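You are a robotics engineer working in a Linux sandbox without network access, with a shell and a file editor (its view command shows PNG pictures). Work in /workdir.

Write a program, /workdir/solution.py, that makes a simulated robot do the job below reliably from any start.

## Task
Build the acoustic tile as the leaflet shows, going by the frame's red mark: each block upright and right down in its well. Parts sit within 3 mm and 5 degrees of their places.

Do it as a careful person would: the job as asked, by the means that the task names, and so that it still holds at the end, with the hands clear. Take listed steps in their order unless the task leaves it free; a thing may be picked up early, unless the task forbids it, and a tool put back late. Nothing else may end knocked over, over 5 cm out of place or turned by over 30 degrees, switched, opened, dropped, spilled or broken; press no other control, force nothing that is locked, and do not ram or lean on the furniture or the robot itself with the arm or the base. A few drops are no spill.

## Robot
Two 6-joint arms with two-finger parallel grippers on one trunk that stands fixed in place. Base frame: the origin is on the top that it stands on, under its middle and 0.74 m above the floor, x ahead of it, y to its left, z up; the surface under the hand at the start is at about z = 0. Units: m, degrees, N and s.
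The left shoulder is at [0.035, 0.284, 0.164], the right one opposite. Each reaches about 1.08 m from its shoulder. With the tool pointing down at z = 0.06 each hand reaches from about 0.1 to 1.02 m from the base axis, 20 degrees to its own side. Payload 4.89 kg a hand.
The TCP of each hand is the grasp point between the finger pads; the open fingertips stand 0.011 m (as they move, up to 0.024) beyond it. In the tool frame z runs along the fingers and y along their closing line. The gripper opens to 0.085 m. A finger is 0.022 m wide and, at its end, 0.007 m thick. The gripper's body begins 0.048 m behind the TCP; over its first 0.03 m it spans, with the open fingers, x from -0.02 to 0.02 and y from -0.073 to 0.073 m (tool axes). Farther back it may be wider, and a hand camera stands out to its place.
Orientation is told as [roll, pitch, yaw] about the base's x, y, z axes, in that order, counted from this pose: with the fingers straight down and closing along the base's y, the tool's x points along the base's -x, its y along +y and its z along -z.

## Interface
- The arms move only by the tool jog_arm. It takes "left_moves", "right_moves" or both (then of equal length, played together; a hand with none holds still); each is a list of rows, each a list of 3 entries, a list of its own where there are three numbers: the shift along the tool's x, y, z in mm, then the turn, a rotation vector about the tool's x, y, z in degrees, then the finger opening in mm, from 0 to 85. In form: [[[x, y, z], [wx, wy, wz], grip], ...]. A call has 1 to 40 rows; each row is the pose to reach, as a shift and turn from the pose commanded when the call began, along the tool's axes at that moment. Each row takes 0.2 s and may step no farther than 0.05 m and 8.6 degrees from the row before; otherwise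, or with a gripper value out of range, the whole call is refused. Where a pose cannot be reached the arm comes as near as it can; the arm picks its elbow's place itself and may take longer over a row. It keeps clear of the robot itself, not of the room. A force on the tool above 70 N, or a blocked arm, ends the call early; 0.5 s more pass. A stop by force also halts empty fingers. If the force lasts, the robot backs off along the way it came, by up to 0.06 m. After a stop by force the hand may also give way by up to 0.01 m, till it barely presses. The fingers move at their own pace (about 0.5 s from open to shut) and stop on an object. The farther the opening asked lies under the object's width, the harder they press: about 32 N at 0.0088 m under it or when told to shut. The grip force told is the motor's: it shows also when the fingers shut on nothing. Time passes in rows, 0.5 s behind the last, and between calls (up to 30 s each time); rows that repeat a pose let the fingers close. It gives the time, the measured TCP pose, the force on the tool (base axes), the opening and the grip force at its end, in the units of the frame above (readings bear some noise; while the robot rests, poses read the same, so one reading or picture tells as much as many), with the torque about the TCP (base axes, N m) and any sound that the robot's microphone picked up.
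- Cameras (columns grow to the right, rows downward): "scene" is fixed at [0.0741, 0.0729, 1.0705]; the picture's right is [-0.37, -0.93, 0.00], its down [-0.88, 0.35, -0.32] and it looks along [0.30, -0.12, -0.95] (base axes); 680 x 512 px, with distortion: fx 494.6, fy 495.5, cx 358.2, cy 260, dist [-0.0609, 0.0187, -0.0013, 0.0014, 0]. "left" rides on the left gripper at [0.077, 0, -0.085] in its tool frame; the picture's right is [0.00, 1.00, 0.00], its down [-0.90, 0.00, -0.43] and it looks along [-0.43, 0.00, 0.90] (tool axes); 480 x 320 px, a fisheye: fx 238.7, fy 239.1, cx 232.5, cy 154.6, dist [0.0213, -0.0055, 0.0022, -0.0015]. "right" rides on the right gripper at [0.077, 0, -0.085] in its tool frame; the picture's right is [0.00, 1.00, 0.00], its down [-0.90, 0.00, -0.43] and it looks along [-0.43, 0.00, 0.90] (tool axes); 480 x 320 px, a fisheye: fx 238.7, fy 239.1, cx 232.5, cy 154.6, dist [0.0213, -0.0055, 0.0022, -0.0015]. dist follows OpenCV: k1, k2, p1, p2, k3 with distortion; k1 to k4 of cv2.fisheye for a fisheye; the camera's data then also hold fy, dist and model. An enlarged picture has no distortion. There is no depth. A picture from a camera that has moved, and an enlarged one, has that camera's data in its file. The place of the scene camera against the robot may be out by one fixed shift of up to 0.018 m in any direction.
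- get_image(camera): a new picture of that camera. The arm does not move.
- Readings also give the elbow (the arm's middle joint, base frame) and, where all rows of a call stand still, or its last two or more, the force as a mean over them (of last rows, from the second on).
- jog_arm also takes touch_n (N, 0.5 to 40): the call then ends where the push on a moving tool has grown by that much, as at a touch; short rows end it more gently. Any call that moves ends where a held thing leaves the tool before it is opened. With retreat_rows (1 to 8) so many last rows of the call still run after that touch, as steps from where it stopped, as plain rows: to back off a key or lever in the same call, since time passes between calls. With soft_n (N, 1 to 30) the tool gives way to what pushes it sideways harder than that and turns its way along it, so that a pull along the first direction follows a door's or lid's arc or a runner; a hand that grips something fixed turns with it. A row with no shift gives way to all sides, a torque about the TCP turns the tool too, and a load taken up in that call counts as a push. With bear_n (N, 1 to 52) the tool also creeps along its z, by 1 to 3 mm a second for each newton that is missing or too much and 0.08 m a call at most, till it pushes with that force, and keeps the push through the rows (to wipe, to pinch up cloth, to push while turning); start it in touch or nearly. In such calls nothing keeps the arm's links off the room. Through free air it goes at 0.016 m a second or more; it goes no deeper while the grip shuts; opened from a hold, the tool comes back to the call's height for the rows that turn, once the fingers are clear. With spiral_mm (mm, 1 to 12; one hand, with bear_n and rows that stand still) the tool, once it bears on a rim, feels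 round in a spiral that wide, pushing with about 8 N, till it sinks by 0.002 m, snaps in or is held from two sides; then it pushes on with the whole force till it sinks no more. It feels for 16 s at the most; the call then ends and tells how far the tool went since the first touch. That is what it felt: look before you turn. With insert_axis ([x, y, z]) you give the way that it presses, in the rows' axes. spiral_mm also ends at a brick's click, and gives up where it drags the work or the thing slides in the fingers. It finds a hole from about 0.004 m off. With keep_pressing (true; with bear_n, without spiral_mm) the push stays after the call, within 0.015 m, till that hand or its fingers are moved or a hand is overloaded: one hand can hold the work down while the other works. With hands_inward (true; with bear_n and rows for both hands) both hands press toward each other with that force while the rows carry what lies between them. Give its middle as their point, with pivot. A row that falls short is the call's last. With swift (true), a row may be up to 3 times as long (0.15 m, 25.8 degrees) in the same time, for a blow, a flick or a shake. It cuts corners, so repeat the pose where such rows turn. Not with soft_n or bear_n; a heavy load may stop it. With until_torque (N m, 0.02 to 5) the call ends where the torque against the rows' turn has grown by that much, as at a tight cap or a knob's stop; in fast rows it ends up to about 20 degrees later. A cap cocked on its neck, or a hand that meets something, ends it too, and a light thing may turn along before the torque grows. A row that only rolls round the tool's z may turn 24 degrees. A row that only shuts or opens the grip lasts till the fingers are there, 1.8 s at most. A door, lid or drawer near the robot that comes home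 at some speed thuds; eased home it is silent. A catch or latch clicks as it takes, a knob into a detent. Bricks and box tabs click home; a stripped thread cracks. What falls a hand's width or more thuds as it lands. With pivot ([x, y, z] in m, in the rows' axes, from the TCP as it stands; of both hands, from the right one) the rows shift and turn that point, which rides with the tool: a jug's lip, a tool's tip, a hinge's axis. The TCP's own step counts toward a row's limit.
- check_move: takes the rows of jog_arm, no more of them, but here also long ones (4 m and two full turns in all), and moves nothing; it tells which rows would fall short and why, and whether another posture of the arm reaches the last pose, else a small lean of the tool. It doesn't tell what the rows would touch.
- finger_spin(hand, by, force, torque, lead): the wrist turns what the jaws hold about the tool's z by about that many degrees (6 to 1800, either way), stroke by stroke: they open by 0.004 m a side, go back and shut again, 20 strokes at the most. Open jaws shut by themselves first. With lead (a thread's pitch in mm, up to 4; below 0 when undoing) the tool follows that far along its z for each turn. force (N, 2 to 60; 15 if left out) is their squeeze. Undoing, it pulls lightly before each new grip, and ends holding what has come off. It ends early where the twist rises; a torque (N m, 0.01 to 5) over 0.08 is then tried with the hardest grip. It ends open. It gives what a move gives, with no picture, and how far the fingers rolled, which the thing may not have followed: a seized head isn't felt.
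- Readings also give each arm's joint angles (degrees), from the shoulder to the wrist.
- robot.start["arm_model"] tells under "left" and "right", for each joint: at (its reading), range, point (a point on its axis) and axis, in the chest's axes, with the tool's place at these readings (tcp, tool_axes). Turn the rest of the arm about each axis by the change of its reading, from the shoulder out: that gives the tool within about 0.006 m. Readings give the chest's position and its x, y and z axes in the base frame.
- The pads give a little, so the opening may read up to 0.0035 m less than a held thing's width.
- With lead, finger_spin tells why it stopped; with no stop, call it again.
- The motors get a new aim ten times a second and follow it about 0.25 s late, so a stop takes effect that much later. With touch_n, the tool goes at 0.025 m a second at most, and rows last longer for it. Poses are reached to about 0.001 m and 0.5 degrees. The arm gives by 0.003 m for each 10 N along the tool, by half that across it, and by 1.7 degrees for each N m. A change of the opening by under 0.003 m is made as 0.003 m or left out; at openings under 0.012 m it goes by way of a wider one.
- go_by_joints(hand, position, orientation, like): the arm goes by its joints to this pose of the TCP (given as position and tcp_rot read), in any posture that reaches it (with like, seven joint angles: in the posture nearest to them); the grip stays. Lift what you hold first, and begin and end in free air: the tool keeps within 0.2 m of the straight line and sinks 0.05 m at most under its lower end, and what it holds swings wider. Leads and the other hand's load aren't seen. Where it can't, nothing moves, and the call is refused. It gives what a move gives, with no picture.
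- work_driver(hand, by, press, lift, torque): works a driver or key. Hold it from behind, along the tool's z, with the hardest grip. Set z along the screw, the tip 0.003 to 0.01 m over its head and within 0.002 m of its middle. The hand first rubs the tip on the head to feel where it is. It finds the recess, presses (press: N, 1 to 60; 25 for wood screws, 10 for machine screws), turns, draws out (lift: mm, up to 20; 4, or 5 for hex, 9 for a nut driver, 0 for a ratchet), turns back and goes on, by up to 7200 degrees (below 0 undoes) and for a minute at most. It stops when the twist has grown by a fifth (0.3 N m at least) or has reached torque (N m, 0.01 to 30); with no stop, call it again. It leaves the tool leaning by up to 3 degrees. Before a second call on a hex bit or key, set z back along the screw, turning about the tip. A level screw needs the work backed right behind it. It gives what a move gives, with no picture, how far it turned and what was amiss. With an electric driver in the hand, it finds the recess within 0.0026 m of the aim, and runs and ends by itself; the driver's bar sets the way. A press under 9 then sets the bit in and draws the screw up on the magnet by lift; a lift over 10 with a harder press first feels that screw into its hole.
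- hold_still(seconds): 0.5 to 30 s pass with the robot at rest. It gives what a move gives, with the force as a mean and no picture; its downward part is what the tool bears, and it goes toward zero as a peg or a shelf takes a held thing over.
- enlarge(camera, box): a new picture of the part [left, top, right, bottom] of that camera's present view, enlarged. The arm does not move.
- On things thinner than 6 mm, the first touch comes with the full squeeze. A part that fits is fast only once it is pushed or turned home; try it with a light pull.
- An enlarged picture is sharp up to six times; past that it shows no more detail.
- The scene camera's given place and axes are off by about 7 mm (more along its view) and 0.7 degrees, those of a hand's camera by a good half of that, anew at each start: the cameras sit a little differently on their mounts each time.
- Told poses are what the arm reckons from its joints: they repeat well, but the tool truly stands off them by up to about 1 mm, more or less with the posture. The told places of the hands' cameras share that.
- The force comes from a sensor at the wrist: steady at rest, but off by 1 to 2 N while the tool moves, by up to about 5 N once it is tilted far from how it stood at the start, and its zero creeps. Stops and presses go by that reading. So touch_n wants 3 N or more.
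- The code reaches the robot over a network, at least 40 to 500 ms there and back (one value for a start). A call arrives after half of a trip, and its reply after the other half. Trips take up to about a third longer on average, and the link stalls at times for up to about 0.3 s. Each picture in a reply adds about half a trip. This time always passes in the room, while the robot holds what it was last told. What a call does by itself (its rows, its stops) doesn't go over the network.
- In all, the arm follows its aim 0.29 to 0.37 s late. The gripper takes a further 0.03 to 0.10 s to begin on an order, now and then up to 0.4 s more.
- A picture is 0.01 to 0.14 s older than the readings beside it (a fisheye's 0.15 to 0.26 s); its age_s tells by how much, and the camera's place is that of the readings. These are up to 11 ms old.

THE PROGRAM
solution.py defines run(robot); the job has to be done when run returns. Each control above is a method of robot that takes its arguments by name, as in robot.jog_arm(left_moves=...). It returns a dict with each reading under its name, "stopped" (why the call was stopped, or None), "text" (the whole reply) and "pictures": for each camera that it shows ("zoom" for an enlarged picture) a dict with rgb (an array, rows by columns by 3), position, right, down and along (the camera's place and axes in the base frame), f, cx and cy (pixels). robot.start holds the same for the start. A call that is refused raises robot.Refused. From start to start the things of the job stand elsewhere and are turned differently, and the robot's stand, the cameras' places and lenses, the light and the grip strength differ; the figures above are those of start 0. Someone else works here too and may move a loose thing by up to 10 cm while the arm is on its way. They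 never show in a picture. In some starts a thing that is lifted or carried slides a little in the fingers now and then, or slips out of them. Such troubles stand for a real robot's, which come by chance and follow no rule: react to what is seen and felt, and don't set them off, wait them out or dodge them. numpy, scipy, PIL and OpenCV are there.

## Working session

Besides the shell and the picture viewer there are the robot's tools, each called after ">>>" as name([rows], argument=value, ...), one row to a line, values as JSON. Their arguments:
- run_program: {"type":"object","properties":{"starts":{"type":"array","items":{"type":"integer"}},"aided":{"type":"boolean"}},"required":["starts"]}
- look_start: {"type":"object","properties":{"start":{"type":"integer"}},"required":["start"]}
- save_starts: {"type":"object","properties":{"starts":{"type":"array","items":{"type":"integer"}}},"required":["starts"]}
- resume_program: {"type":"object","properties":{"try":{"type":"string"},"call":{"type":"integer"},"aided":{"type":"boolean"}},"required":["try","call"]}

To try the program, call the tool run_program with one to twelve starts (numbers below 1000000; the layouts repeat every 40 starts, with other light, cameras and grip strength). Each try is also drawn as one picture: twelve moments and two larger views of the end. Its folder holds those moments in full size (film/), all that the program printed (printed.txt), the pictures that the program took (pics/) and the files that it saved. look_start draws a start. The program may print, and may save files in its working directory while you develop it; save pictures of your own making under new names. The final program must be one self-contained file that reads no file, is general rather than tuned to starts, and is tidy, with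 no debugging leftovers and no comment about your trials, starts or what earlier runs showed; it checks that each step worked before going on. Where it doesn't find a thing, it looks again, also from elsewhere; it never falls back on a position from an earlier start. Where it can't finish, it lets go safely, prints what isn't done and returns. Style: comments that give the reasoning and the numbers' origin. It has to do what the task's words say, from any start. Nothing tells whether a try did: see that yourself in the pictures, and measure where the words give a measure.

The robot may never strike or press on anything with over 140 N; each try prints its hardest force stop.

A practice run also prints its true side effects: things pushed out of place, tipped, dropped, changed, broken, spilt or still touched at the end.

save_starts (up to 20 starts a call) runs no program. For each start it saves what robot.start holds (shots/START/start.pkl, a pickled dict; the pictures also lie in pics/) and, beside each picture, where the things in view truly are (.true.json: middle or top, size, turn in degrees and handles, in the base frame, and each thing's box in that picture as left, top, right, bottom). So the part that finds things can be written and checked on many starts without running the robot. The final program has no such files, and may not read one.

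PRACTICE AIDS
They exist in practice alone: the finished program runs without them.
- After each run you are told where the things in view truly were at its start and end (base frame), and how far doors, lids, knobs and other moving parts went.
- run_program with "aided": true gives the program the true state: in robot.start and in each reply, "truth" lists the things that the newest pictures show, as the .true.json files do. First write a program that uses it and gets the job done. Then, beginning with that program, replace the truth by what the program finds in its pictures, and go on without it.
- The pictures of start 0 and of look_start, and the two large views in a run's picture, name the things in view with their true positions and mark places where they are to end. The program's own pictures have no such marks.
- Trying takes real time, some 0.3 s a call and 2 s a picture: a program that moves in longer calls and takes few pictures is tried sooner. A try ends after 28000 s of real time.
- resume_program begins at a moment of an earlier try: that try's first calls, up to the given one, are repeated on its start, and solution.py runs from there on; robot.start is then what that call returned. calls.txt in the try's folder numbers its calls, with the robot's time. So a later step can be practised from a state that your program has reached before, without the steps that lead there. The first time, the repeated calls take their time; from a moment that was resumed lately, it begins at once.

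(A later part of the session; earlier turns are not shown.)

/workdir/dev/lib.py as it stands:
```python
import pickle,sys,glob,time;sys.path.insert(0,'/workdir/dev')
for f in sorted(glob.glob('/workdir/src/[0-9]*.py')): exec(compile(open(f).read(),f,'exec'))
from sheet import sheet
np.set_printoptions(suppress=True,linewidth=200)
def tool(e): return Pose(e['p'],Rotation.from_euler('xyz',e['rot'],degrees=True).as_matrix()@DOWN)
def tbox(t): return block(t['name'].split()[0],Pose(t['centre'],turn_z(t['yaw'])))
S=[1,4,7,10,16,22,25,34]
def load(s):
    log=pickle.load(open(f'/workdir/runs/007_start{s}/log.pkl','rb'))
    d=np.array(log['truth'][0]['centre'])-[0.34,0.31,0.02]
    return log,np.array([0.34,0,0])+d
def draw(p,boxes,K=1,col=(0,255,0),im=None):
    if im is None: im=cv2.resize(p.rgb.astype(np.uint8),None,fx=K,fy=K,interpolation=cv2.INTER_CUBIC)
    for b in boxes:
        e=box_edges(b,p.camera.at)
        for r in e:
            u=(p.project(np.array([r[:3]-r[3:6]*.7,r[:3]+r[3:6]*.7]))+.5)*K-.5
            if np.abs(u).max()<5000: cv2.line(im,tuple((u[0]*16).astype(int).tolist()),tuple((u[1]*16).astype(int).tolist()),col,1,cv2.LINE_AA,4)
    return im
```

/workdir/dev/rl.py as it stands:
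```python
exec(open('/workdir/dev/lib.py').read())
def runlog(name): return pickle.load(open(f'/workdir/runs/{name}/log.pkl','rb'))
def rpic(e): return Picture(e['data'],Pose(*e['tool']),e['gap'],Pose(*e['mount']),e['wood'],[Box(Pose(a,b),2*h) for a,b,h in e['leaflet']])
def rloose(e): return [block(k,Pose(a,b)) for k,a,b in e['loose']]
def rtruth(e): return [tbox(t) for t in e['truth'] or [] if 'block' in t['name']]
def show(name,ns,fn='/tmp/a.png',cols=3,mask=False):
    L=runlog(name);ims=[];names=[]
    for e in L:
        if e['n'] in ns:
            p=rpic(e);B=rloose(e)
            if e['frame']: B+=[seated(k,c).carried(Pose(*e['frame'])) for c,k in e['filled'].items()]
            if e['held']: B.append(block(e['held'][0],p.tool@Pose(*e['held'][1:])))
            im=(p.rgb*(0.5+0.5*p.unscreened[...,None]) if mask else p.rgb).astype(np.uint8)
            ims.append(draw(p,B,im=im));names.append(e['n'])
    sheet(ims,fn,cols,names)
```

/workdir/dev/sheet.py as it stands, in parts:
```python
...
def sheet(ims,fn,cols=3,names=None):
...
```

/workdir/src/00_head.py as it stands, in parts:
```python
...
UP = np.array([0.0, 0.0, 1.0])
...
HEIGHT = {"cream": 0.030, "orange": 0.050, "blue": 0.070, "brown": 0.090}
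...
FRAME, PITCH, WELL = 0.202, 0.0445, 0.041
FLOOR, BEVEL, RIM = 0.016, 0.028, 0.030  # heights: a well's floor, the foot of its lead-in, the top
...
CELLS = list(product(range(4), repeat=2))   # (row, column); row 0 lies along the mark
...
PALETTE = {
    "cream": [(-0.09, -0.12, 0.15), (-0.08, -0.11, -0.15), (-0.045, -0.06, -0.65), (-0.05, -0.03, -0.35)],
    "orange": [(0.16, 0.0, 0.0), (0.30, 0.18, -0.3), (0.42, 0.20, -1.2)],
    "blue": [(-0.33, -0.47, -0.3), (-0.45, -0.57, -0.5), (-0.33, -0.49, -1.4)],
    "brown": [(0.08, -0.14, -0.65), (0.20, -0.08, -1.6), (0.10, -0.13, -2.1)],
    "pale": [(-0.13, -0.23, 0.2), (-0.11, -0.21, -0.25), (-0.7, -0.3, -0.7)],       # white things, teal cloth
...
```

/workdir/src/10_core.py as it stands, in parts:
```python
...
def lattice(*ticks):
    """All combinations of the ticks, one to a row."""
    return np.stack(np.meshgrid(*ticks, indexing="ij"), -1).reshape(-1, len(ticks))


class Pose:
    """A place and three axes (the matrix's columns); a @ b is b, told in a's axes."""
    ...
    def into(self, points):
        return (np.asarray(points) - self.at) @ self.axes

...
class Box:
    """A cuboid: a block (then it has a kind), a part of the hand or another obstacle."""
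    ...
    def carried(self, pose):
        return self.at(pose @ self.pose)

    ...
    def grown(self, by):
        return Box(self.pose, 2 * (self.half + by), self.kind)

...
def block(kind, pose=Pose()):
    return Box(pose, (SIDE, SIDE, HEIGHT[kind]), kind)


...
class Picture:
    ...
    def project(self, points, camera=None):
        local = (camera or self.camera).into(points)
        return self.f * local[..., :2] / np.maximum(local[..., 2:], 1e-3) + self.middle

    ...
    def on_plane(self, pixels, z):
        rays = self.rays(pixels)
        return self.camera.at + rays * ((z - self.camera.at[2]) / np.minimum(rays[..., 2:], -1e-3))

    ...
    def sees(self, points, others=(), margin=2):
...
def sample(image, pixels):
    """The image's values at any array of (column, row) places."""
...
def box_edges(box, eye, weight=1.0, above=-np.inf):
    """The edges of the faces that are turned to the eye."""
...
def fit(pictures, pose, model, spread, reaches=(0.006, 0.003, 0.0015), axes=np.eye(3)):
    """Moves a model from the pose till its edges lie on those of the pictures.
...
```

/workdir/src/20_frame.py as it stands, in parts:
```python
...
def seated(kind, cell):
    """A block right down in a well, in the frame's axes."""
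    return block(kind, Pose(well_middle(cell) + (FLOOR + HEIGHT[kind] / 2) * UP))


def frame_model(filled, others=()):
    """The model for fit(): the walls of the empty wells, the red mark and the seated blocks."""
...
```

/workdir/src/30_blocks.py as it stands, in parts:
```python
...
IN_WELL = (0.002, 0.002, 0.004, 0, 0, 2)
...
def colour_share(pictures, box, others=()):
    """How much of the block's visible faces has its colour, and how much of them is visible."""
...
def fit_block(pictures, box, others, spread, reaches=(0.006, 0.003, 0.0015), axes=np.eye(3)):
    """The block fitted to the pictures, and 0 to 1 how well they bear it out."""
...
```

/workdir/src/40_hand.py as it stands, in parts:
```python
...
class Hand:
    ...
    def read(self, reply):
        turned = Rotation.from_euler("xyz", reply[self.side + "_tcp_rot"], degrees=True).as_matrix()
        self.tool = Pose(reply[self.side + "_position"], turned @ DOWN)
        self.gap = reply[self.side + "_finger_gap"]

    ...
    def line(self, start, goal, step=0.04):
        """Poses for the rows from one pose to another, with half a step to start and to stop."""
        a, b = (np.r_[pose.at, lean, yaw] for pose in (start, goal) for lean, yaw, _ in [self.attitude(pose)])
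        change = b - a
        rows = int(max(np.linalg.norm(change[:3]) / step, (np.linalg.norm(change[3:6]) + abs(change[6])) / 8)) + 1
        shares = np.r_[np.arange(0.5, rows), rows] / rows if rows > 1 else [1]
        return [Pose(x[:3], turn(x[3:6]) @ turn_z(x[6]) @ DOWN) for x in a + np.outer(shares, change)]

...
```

```bash
cd /workdir && tail -3 runs/011_start1/printed.txt | cut -c1-300; tail -3 runs/011_start0/printed.txt | cut -c1-300; cat > dev/t17.py <<'EOF'
exec(open('/workdir/dev/rl.py').read())
L=runlog('011_start1')
for e in L:
    if e['n'] in (349,352,355,358,361,364,367):
        p=rpic(e);F=Pose(*e['frame'])
        PAT=dict(zip(CELLS,[{'cr':'cream','bl':'blue','or':'orange','br':'brown'}[k] for k in 'cr bl or br br or bl cr or br cr bl bl cr br or'.split()]))
        F,share,seen=fit([p],F,frame_model(PAT),(0.004,0.004,0.001,0,0,1.5));F=Pose(F.at*(1,1,0),F.axes)
        B={c:seated(k,c).carried(F) for c,k in PAT.items()}
        out=[]
        for c,b in B.items():
            others=[o for o in B.values() if o is not b]
            f,m=fit_block([p],b,others,IN_WELL)
            col,vis=colour_share([p],b,others)
            _,sh,n=fit([p],b.pose,lambda pose,p:(box_edges(block(b.kind),pose.into(p.camera.at)),others),(0.001,0.001,0,0,0,0),(0.0015,))
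            out.append(f"{b.kind[:2]}{c[0]}{c[1]} m{m:.2f} z{(f.pose.at-b.pose.at)[2]*1000:.1f} c{col:.2f} v{vis:.2f} s{sh:.2f}/{n}")
        print(e['n']);[print('   ',' | '.join(out[i:i+4])) for i in range(0,16,4)]
show('011_start1',(349,352,355,358,361,364))
EOF
python3 dev/t17.py
```

```text
[1661.9 #981] plan  1.2s None
Not finished: no cream block was found that a hand can take. Still to do (rows from the red mark, columns from the right): cream in row 1, column 1.
[1669.3 #982] real 3060 cpu 268
[2522.9 #1179]   let go; filled 3 loose 13  
Not finished: too many moves went wrong. Still to do (rows from the red mark, columns from the right): blue in row 1, column 2; orange in row 1, column 3; brown in row 1, column 4; brown in row 2, column 1; orange in row 2, column 2; blue in row 2, column 3; orange in row 3, column 1; brown in row 3
[2526.4 #1180] real 4862 cpu 1011
349
    cr00 m0.00 z-0.2 c0.44 v0.42 s0.80/5 | bl01 m0.78 z2.8 c0.50 v1.00 s0.80/30 | or02 m0.86 z-1.7 c0.54 v0.75 s0.91/23 | br03 m0.35 z-0.9 c0.19 v0.92 s0.87/23
    br10 m0.06 z0.0 c0.04 v0.88 s0.95/20 | or11 m0.17 z-3.3 c0.11 v1.00 s1.00/16 | bl12 m1.00 z-0.0 c1.00 v1.00 s1.00/12 | cr13 m1.00 z-1.5 c0.60 v0.50 s1.00/9
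    or20 m0.74 z0.2 c0.87 v0.50 s0.79/19 | br21 m0.50 z-0.7 c0.41 v1.00 s0.73/30 | cr22 m0.86 z-1.7 c0.66 v1.00 s0.82/22 | bl23 m0.71 z2.5 c0.50 v1.00 s0.88/33
    bl30 m0.65 z-1.5 c0.41 v0.81 s0.95/21 | cr31 m0.87 z-1.4 c0.77 v0.38 s0.87/15 | br32 m0.96 z3.1 c0.90 v1.00 s0.91/33 | or33 m0.85 z1.5 c0.85 v0.42 s0.69/13
352
    cr00 m1.00 z-2.3 c0.55 v1.00 s1.00/16 | bl01 m1.00 z-0.6 c1.00 v1.00 s1.00/19 | or02 m0.93 z-1.9 c0.79 v0.62 s1.00/12 | br03 m0.55 z2.3 c0.33 v0.75 s1.00/12
    br10 m0.75 z-1.4 c0.53 v1.00 s0.70/30 | or11 m0.88 z-1.6 c0.93 v1.00 s0.84/25 | bl12 m0.65 z0.8 c0.60 v0.88 s0.75/28 | cr13 m0.73 z-2.1 c0.37 v0.38 s0.60/15
    or20 m0.89 z-1.0 c0.89 v0.50 s0.79/19 | br21 m0.87 z0.1 c0.81 v0.88 s0.90/31 | cr22 m0.00 z-0.4 c0.14 v0.38 s1.00/4 | bl23 m0.83 z-0.6 c0.51 v0.85 s1.00/22
    bl30 m0.89 z-0.7 c0.68 v0.75 s0.85/27 | cr31 m0.00 z-0.5 c0.64 v0.25 s0.79/14 | br32 m0.92 z-1.2 c0.76 v0.79 s0.92/24 | or33 m0.00 z-0.5 c0.76 v0.35 s1.00/7
355
    cr00 m0.00 z-1.2 c0.58 v0.38 s1.00/7 | bl01 m0.95 z-0.2 c0.57 v0.88 s1.00/18 | or02 m1.00 z-3.9 c0.66 v1.00 s1.00/17 | br03 m0.21 z-0.3 c0.15 v1.00 s1.00/21
    br10 m0.56 z1.2 c0.43 v0.75 s0.80/25 | or11 m0.61 z1.5 c0.45 v0.50 s0.74/23 | bl12 m0.71 z-1.2 c1.00 v1.00 s0.61/28 | cr13 m0.86 z-1.7 c0.65 v1.00 s0.82/22
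    or20 m0.00 z-0.0 c0.81 v0.33 s0.83/6 | br21 m0.81 z-1.3 c0.53 v0.90 s0.89/27 | cr22 m0.82 z-1.1 c0.33 v0.50 s0.87/15 | bl23 m0.88 z1.7 c0.55 v1.00 s0.97/30
    bl30 m0.95 z-1.7 c0.59 v0.56 s1.00/14 | cr31 m0.00 z0.1 c0.61 v0.27 s0.71/7 | br32 m0.88 z0.3 c0.91 v0.88 s0.84/32 | or33 m0.95 z1.3 c0.97 v0.50 s0.84/19
358
    cr00 m0.00 z-0.1 c0.00 v0.00 s0.00/3 | bl01 m0.00 z0.0 c0.00 v0.12 s1.00/2 | or02 m0.00 z0.1 c0.00 v0.04 s1.00/2 | br03 m0.00 z0.0 c0.43 v0.17 s0.00/0
    br10 m0.07 z1.2 c0.05 v0.88 s0.76/29 | or11 m0.31 z-3.9 c0.16 v0.50 s1.00/19 | bl12 m0.55 z-0.4 c0.38 v0.88 s0.91/23 | cr13 m0.82 z-1.6 c0.78 v0.38 s0.82/11
    or20 m1.00 z-1.3 c0.59 v1.00 s1.00/16 | br21 m0.30 z-0.5 c0.18 v1.00 s0.95/21 | cr22 m0.00 z-0.5 c0.50 v0.38 s1.00/7 | bl23 m0.93 z1.9 c0.61 v0.88 s0.94/16
    bl30 m0.86 z-0.9 c1.00 v1.00 s0.79/28 | cr31 m0.95 z-0.3 c0.84 v1.00 s0.91/22 | br32 m0.69 z2.5 c0.77 v1.00 s0.81/36 | or33 m0.84 z0.9 c1.00 v0.38 s0.79/19
361
    cr00 m0.00 z0.0 c0.44 v0.04 s0.00/0 | bl01 m0.00 z0.1 c0.00 v0.19 s0.50/2 | or02 m0.00 z0.0 c0.00 v0.00 s0.00/5 | br03 m0.00 z0.0 c0.34 v0.38 s1.00/6
    br10 m0.33 z-1.0 c0.26 v0.48 s0.90/10 | or11 m0.63 z1.8 c0.57 v0.42 s0.85/13 | bl12 m0.63 z2.6 c0.50 v1.00 s0.79/33 | cr13 m1.00 z-3.3 c0.61 v0.50 s1.00/19
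    or20 m0.00 z-0.3 c1.00 v0.38 s1.00/7 | br21 m0.34 z0.8 c0.26 v1.00 s0.81/27 | cr22 m1.00 z-2.3 c0.43 v1.00 s1.00/17 | bl23 m1.00 z0.8 c1.00 v1.00 s1.00/19
    bl30 m0.79 z0.9 c0.57 v0.88 s0.79/29 | cr31 m0.73 z-1.4 c0.81 v0.38 s0.73/15 | br32 m0.50 z1.6 c0.37 v1.00 s0.83/30 | or33 m0.88 z-4.6 c1.00 v1.00 s0.88/24
364
    cr00 m0.79 z0.3 c0.43 v0.54 s0.79/14 | bl01 m0.54 z-1.1 c0.40 v0.83 s0.81/27 | or02 m0.95 z-0.7 c0.96 v1.00 s0.95/21 | br03 m0.53 z0.1 c0.33 v1.00 s0.96/25
    br10 m0.94 z0.9 c0.64 v0.73 s1.00/17 | or11 m0.00 z0.3 c0.73 v0.38 s0.83/6 | bl12 m0.95 z0.3 c0.68 v0.75 s0.95/21 | cr13 m0.00 z0.1 c0.60 v0.25 s1.00/5
    or20 m0.00 z0.0 c0.64 v0.06 s0.00/0 | br21 m0.92 z-0.0 c0.75 v0.54 s0.93/14 | cr22 m0.00 z-0.0 c0.57 v0.25 s0.58/12 | bl23 m0.89 z0.6 c0.82 v0.88 s0.89/18
    bl30 m0.00 z0.0 c0.00 v0.02 s1.00/1 | cr31 m0.00 z2.3 c0.43 v0.21 s1.00/2 | br32 m0.88 z-0.8 c0.91 v0.88 s0.88/26 | or33 m0.00 z3.0 c0.96 v0.38 s1.00/7
367
    cr00 m0.00 z-0.4 c0.36 v0.12 s0.67/3 | bl01 m0.93 z-0.1 c0.67 v0.75 s0.93/14 | or02 m0.00 z-0.2 c0.96 v0.38 s1.00/5 | br03 m0.88 z-0.4 c0.72 v1.00 s0.92/25
    br10 m0.93 z-0.5 c0.74 v0.75 s0.93/27 | or11 m0.74 z1.1 c1.00 v0.38 s0.58/19 | bl12 m0.67 z0.4 c0.63 v0.88 s0.67/24 | cr13 m0.95 z0.1 c0.42 v1.00 s0.95/19
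    or20 m0.00 z-1.8 c0.77 v0.21 s1.00/4 | br21 m0.82 z-0.1 c0.59 v0.60 s0.77/13 | cr22 m0.00 z-0.3 c0.55 v0.31 s1.00/5 | bl23 m0.53 z-1.2 c0.38 v1.00 s0.86/29
    bl30 m0.00 z0.0 c0.00 v0.00 s1.00/1 | cr31 m0.00 z0.0 c0.56 v0.12 s0.00/0 | br32 m0.82 z-1.8 c0.69 v0.67 s0.94/17 | or33 m0.95 z-0.1 c0.78 v0.67 s0.95/19
```

View /tmp/a.png

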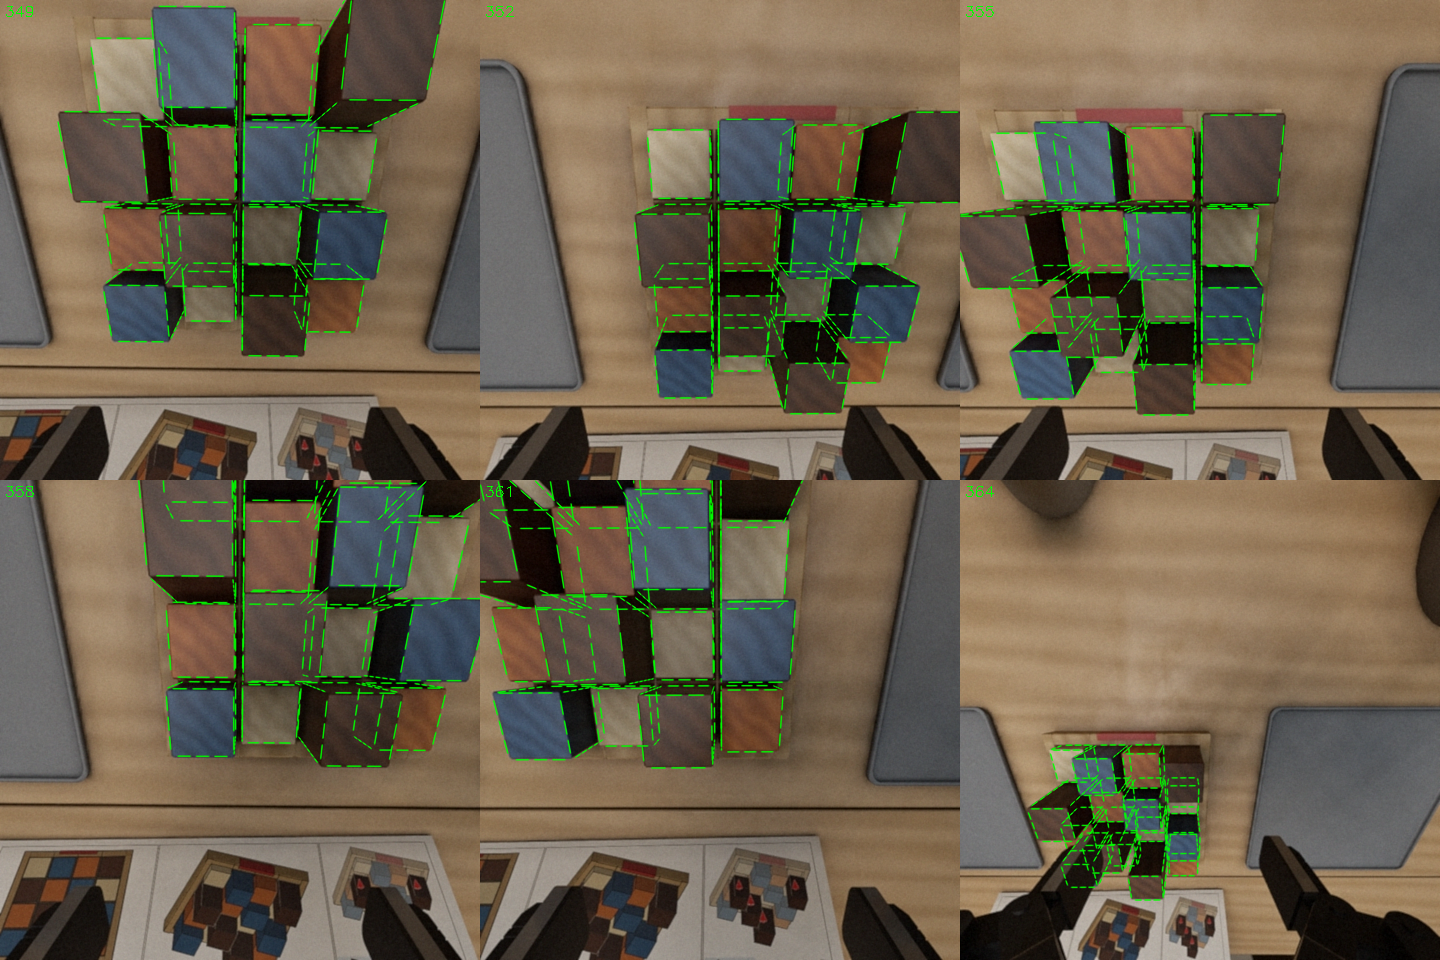

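```bash
cd /workdir && cat dev/tones.py; cat dev/t9.py; cat dev/sheet.py; python3 - <<'EOF'
exec(open('/workdir/dev/rl.py').read())
L=runlog('011_start1');print(len(L));e=L[20];print(e['truth'][:2],e['data']['rgb'].shape, {k:v for k,v in e['data'].items() if k!='rgb'})
EOF
```

```text
exec(open('/workdir/dev/rl.py').read())
def tones(p):
    lg=np.log(cv2.GaussianBlur(p.rgb,(0,0),1.2)+6)-np.log(p.wood+6);g=p.smooth.mean(2)+6
    return np.dstack([lg[...,0]-lg[...,1],lg[...,1]-lg[...,2],np.log(g/np.percentile(g,75))])
if __name__=='__main__':
  for name in sys.argv[1:]:
    for e in runlog(name):
        if not e['truth'] or e['n']<34: continue
        p=rpic(e);T=tones(p);B=rtruth(e)
        for b in B:
            if np.linalg.norm((b.pose.at-p.tool.at)[:2])>0.1: continue
            o=[x for x in B if x is not b];eye=b.pose.into(p.camera.at)
            for k in range(3):
                if abs(eye[k])-b.half[k]<0.12*np.linalg.norm(eye): continue
                g=b.pose.out(lattice(*[[np.sign(eye[k])] if i==k else np.linspace(-.6,.6,4) for i in range(3)])*b.half);g=g[p.sees(g,o)]
                if len(g)<8: continue
                sh=sample(p.colours[b.kind],p.project(g)).mean()
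                if sh<0.6: print(name,e['n'],b.kind,'top' if k==2 else 'side',round(sh,2),np.median(sample(T,p.project(g)),0).round(2),np.median(sample(p.smooth,p.project(g)),0).round())
exec(open('/workdir/dev/lib.py').read())
M,rows=pickle.load(open('dev/mounts.pkl','rb'))
def pic(log,s,n):
    side='right' if n[0]=='r' else 'left';e=log[n]
    return Picture(e['pic'],tool(e),0.058 if 'hover' in n else 0.085,Pose(*M[s,side]),M[s,side,'w'])
for s in S:
    log,c=load(s)
    pl=find_plan(pic(log,s,'leaf'))
    print(s,'plan',pl and ' '.join(''.join(pl[0][i,j][:2] for j in range(4)) for i in range(4)),pl and pl[1].round().tolist())
    for n in ('left_survey','right_survey','left_tray','right_tray','right_hover','mid'):
        p=pic(log,s,n);t=time.time()
        F=find_blocks([p],HEIGHT,p.tool.at,0.25,[],[Box(Pose(c+RIM/2*UP),(FRAME,FRAME,RIM))]);dt=time.time()-t
        T=[tbox(t) for t in log[n]['truth'] if 'block' in t['name']]
        errs=[];false=[]
        for f in F:
            d=[np.linalg.norm(f.pose.at-b.pose.at) if b.kind==f.kind else 1 for b in T];k=np.argmin(d)
            if d[k]>0.006: false.append((f.kind,f.pose.at.round(3),round(fit_block([p],f,[],(.001,.001,0,0,0,1))[1],2)))
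            else: errs.append((d[k]*1000,abs((heading(f.pose.axes[:,0])-heading(T[k].pose.axes[:,0])+45)%90-45),fit_block([p],f,[o for o in F if o is not f],(.001,.001,0,0,0,1))[1]))
        errs=np.array(errs)
        miss=[(b.kind,(b.pose.at-c).round(2)[:2].tolist()) for b in T if np.abs(b.pose.at-p.tool.at)[:2].max()<0.24 and p.sees(b.corners()[1::2],[o for o in T if o is not b]).all() and not any(np.linalg.norm(f.pose.at-b.pose.at)<0.006 for f in F)]
        print('   ',n,len(errs),errs.max(0).round(1)[:2],errs[:,2].min().round(2),'FALSE' if false else '',false,'MISS' if miss else '',miss,round(dt,1))
import cv2,numpy as np
def sheet(ims,fn,cols=3,names=None):
    h=max(i.shape[0] for i in ims);w=max(i.shape[1] for i in ims)
    out=[]
    for k,i in enumerate(ims):
        i=cv2.copyMakeBorder(np.ascontiguousarray(i),0,h-i.shape[0],0,w-i.shape[1],0)
        if names: cv2.putText(i,str(names[k]),(4,16),0,0.5,(0,255,0),1)
        out.append(i)
    while len(out)%cols: out.append(np.zeros_like(out[0]))
    cv2.imwrite(fn,np.vstack([np.hstack(out[r:r+cols]) for r in range(0,len(out),cols)])[:,:,::-1])
287
[{'name': 'cream block', 'centre': [0.318, 0.117, 0.031], 'size': [0.04, 0.04, 0.03], 'yaw': -91.0, 'tilt': 0, 'foot_top_z': [0.016, 0.046]}, {'name': 'cream block', 'centre': [0.361, 0.073, 0.088], 'size': [0.04, 0.04, 0.03], 'yaw': -90.0, 'tilt': 0, 'foot_top_z': [0.072, 0.103]}] (480, 480, 3) {'position': array([0.3056, 0.0728, 0.2104]), 'right': array([0.0048, 1.    , 0.005 ]), 'down': array([ 0.961 , -0.006 ,  0.2764]), 'along': array([ 0.2765,  0.0035, -0.9611]), 'f': 303.3, 'cx': 239.8, 'cy': 255.2, 'age_s': 0.234}
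```

```bash
cd /workdir && cat > dev/t18.py <<'EOF'
exec(open('/workdir/dev/rl.py').read())
# when does a block show up at a place that is neither a start place nor handled?
for name in sys.argv[1:]:
    L=runlog(name);seen=[]
    for e in L[:75]:
        for t in e['truth'] or []:
            if 'block' in t['name'] and abs(t['foot_top_z'][0]-0.005)<0.003 or 'block' not in t['name']:
                c=np.array(t['centre'])
                if not any(n==t['name'] and np.linalg.norm(c-o)<0.003 for n,o in seen):
                    seen.append((t['name'],c));print(name,e['n'],e['side'],e['tool'][0].round(3),t['name'],t['centre'],t.get('yaw'))
EOF
python3 dev/t18.py 011_start1 011_start0; grep -n "GONE\|SEARCH" runs/011_start0/printed.txt | head -5; sed -n 1,12p runs/011_start1/calls.txt | cut -c1-200
```

```text
011_start1 6 left [0.34 0.02 0.3 ] cream block [0.34, 0.36, 0.02] -85.0
011_start1 6 left [0.34 0.02 0.3 ] cream block [0.263, 0.44, 0.02] -90.0
011_start1 6 left [0.34 0.02 0.3 ] cream block [0.34, -0.18, 0.02] -84.0
011_start1 6 left [0.34 0.02 0.3 ] cream block [0.263, -0.34, 0.02] -95.0
011_start1 6 left [0.34 0.02 0.3 ] orange block [0.34, 0.44, 0.03] -89.0
011_start1 6 left [0.34 0.02 0.3 ] orange block [0.263, 0.28, 0.03] -92.0
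011_start1 6 left [0.34 0.02 0.3 ] orange block [0.34, -0.34, 0.03] -86.0
011_start1 6 left [0.34 0.02 0.3 ] orange block [0.263, -0.18, 0.03] -94.0
011_start1 6 left [0.34 0.02 0.3 ] blue block [0.417, 0.36, 0.04] -86.0
011_start1 6 left [0.34 0.02 0.3 ] blue block [0.34, 0.28, 0.04] -89.0
011_start1 6 left [0.34 0.02 0.3 ] blue block [0.417, -0.18, 0.04] -85.0
011_start1 6 left [0.34 0.02 0.3 ] blue block [0.34, -0.26, 0.04] -90.0
011_start1 6 left [0.34 0.02 0.3 ] brown block [0.431, 0.445, 0.05] 75.0
011_start1 6 left [0.34 0.02 0.3 ] brown block [0.417, 0.28, 0.05] -87.0
011_start1 6 left [0.34 0.02 0.3 ] brown block [0.417, -0.26, 0.05] -84.0
011_start1 6 left [0.34 0.02 0.3 ] brown block [0.417, -0.34, 0.05] -92.0
011_start0 6 left [0.34 0.02 0.3 ] cream block [0.34, 0.31, 0.02] -85.0
011_start0 6 left [0.34 0.02 0.3 ] cream block [0.263, 0.39, 0.02] -90.0
011_start0 6 left [0.34 0.02 0.3 ] cream block [0.34, -0.23, 0.02] -84.0
011_start0 6 left [0.34 0.02 0.3 ] cream block [0.263, -0.39, 0.02] -95.0
011_start0 6 left [0.34 0.02 0.3 ] orange block [0.34, 0.39, 0.03] -89.0
011_start0 6 left [0.34 0.02 0.3 ] orange block [0.263, 0.23, 0.03] -92.0
011_start0 6 left [0.34 0.02 0.3 ] orange block [0.34, -0.39, 0.03] -86.0
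011_start0 6 left [0.34 0.02 0.3 ] orange block [0.263, -0.23, 0.03] -94.0
011_start0 6 left [0.34 0.02 0.3 ] blue block [0.417, 0.31, 0.04] -86.0
011_start0 6 left [0.34 0.02 0.3 ] blue block [0.34, 0.23, 0.04] -89.0
011_start0 6 left [0.34 0.02 0.3 ] blue block [0.417, -0.23, 0.04] -85.0
011_start0 6 left [0.34 0.02 0.3 ] blue block [0.34, -0.31, 0.04] -90.0
011_start0 6 left [0.34 0.02 0.3 ] brown block [0.417, 0.39, 0.05] -91.0
011_start0 6 left [0.34 0.02 0.3 ] brown block [0.417, 0.23, 0.05] -87.0
011_start0 6 left [0.34 0.02 0.3 ] brown block [0.417, -0.31, 0.05] -84.0
011_start0 6 left [0.34 0.02 0.3 ] brown block [0.417, -0.39, 0.05] -92.0
011_start0 94 right [ 0.351 -0.231  0.08 ] cream block [0.356, -0.256, 0.02] -81.0
28:[ 167.4 #94]   GONE ['cream@[340.5, -231.9, 19.2] tilt0.0 yaw5']
30:[ 167.4 #94] SEARCH ['cream'] [ 0.34045329 -0.23190231  0.01923075]
32:[ 171.0 #97] SEARCHED, missing []
1 1.4 s jog_arm
2 3.0 s jog_arm
3 5.7 s jog_arm
4 6.0 s check_move
5 10.0 s jog_arm
6 10.3 s enlarge
7 11.0 s check_move
8 13.9 s jog_arm
9 14.2 s enlarge
10 14.8 s check_move
11 20.7 s jog_arm
12 21.0 s enlarge
```

```bash
cd /workdir && cat > dev/tones2.py <<'EOF'
exec(open('/workdir/dev/rl.py').read())
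import os
def tones(p):
    lg=np.log(cv2.GaussianBlur(p.rgb,(0,0),1.2)+6)-np.log(p.wood+6);g=p.smooth.mean(2)+6
    return np.dstack([lg[...,0]-lg[...,1],lg[...,1]-lg[...,2],np.log(g/np.percentile(g,75))])
def collect(name,step=1,upto=380):
    fn=f'/workdir/runs/{name}/tones.pkl'
    if os.path.exists(fn): return pickle.load(open(fn,'rb'))
    out=[];rng=np.random.default_rng(0)
    for e in runlog(name)[::step]:
        if not e['truth'] or e['n']<31 or e['n']>upto or not e['frame']: continue
        p=rpic(e);T=tones(p);tr=[t for t in e['truth'] if 'block' in t['name']]
        if any(t['tilt']>4 for t in tr): continue
        B=rtruth(e)
        for b in B:
            if np.linalg.norm((b.pose.at-p.tool.at)[:2])>0.2: continue
            o=[x.grown(0.003) for x in B if x is not b];eye=b.pose.into(p.camera.at)
            for k in range(3):
                if abs(eye[k])-b.half[k]<0.12*np.linalg.norm(eye): continue
                g=b.pose.out(lattice(*[[np.sign(eye[k])] if i==k else np.linspace(-.6,.6,4) for i in range(3)])*b.half)
                g=g[p.sees(g,o+[Box(Pose(*e['frame'])@Pose(RIM/2*UP),(FRAME,FRAME,RIM+.004))])]
                if len(g)<6: continue
                out.append((b.kind,'top' if k==2 else 'side',np.median(sample(T,p.project(g)),0),e['n']))
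        px=rng.uniform((5,5),np.array(p.rgb.shape[1::-1])-5,(40,2));g=p.on_plane(px,0.003)
        g=g[p.sees(g,[x.grown(0.008) for x in B]+[s.grown(0.006) for s in p.screens])&(np.abs(g[:,0]-0.35)<0.17)&(np.abs(g[:,1])<0.5)]
        for t in sample(T,p.project(g)): out.append(('other','bg',t,e['n']))
    pickle.dump(out,open(fn,'wb'));return out
def classify(t,pal=None):
    pal=pal or PALETTE
    apart=np.array([np.min([(t[:,0]-a)**2+(t[:,1]-b)**2+((t[:,2]-c)/7)**2 for a,b,c in sh],0) for sh in pal.values()])
    l=np.exp((apart.min(0)-apart)/0.004);return dict(zip(pal,l/l.sum(0)))
if __name__=='__main__':
    D=[d for n in sys.argv[1:] for d in collect(n)]
    col={'cream':(200,200,0),'orange':(255,128,0),'blue':(0,0,255),'brown':(120,40,40),'other':(120,200,120),'pale':(0,200,200)}
    ims=[]
    for ax,rng_ in (((0,1),((-.6,.7),(-.8,.5))),((0,2),((-.6,.7),(-2.8,.6))),((1,2),((-.8,.5),(-2.8,.6)))):
        im=np.full((640,640,3),255,np.uint8)
        P=lambda t:(int((t[ax[0]]-rng_[0][0])/(rng_[0][1]-rng_[0][0])*640),int(640-(t[ax[1]]-rng_[1][0])/(rng_[1][1]-rng_[1][0])*640))
        for v in np.arange(-2.8,.8,.1):
            t=[v,v,v];x,y=P(t);c=(150,150,150) if abs(v)<1e-6 else (235,235,235)
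            cv2.line(im,(x,0),(x,640),c);cv2.line(im,(0,y),(640,y),c)
        for k,f,t,n in sorted(D,key=lambda d:d[1]!='bg'): cv2.circle(im,P(t),2 if f=='top' else 1,col[k],-1)
        for k,sh in PALETTE.items():
            for t in sh: cv2.circle(im,P(t),7,(0,0,0),3);cv2.circle(im,P(t),6,col[k],2)
        ims.append(im)
    sheet(ims,'/tmp/a.png',3)
    for k in list(HEIGHT)+['other']:
        for f in ('top','side','bg'):
            t=np.array([d[2] for d in D if d[0]==k and d[1]==f])
            if len(t): c=classify(t);print(k,f,len(t),{n:round(float(v.mean()),2) for n,v in c.items()})
EOF
python3 dev/tones2.py 011_start1 011_start0
```

```text
cream top 207 {'cream': 0.84, 'orange': 0.0, 'blue': 0.0, 'brown': 0.0, 'pale': 0.14, 'other': 0.03}
cream side 166 {'cream': 0.34, 'orange': 0.0, 'blue': 0.0, 'brown': 0.0, 'pale': 0.01, 'other': 0.65}
orange top 179 {'cream': 0.0, 'orange': 0.95, 'blue': 0.0, 'brown': 0.05, 'pale': 0.0, 'other': 0.0}
orange side 138 {'cream': 0.0, 'orange': 0.96, 'blue': 0.0, 'brown': 0.04, 'pale': 0.0, 'other': 0.0}
blue top 219 {'cream': 0.0, 'orange': 0.0, 'blue': 1.0, 'brown': 0.0, 'pale': 0.0, 'other': 0.0}
blue side 223 {'cream': 0.0, 'orange': 0.0, 'blue': 0.81, 'brown': 0.03, 'pale': 0.0, 'other': 0.16}
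brown top 200 {'cream': 0.0, 'orange': 0.1, 'blue': 0.0, 'brown': 0.8, 'pale': 0.07, 'other': 0.03}
brown side 296 {'cream': 0.0, 'orange': 0.07, 'blue': 0.0, 'brown': 0.89, 'pale': 0.0, 'other': 0.04}
other bg 1943 {'cream': 0.23, 'orange': 0.0, 'blue': 0.0, 'brown': 0.01, 'pale': 0.06, 'other': 0.69}
```

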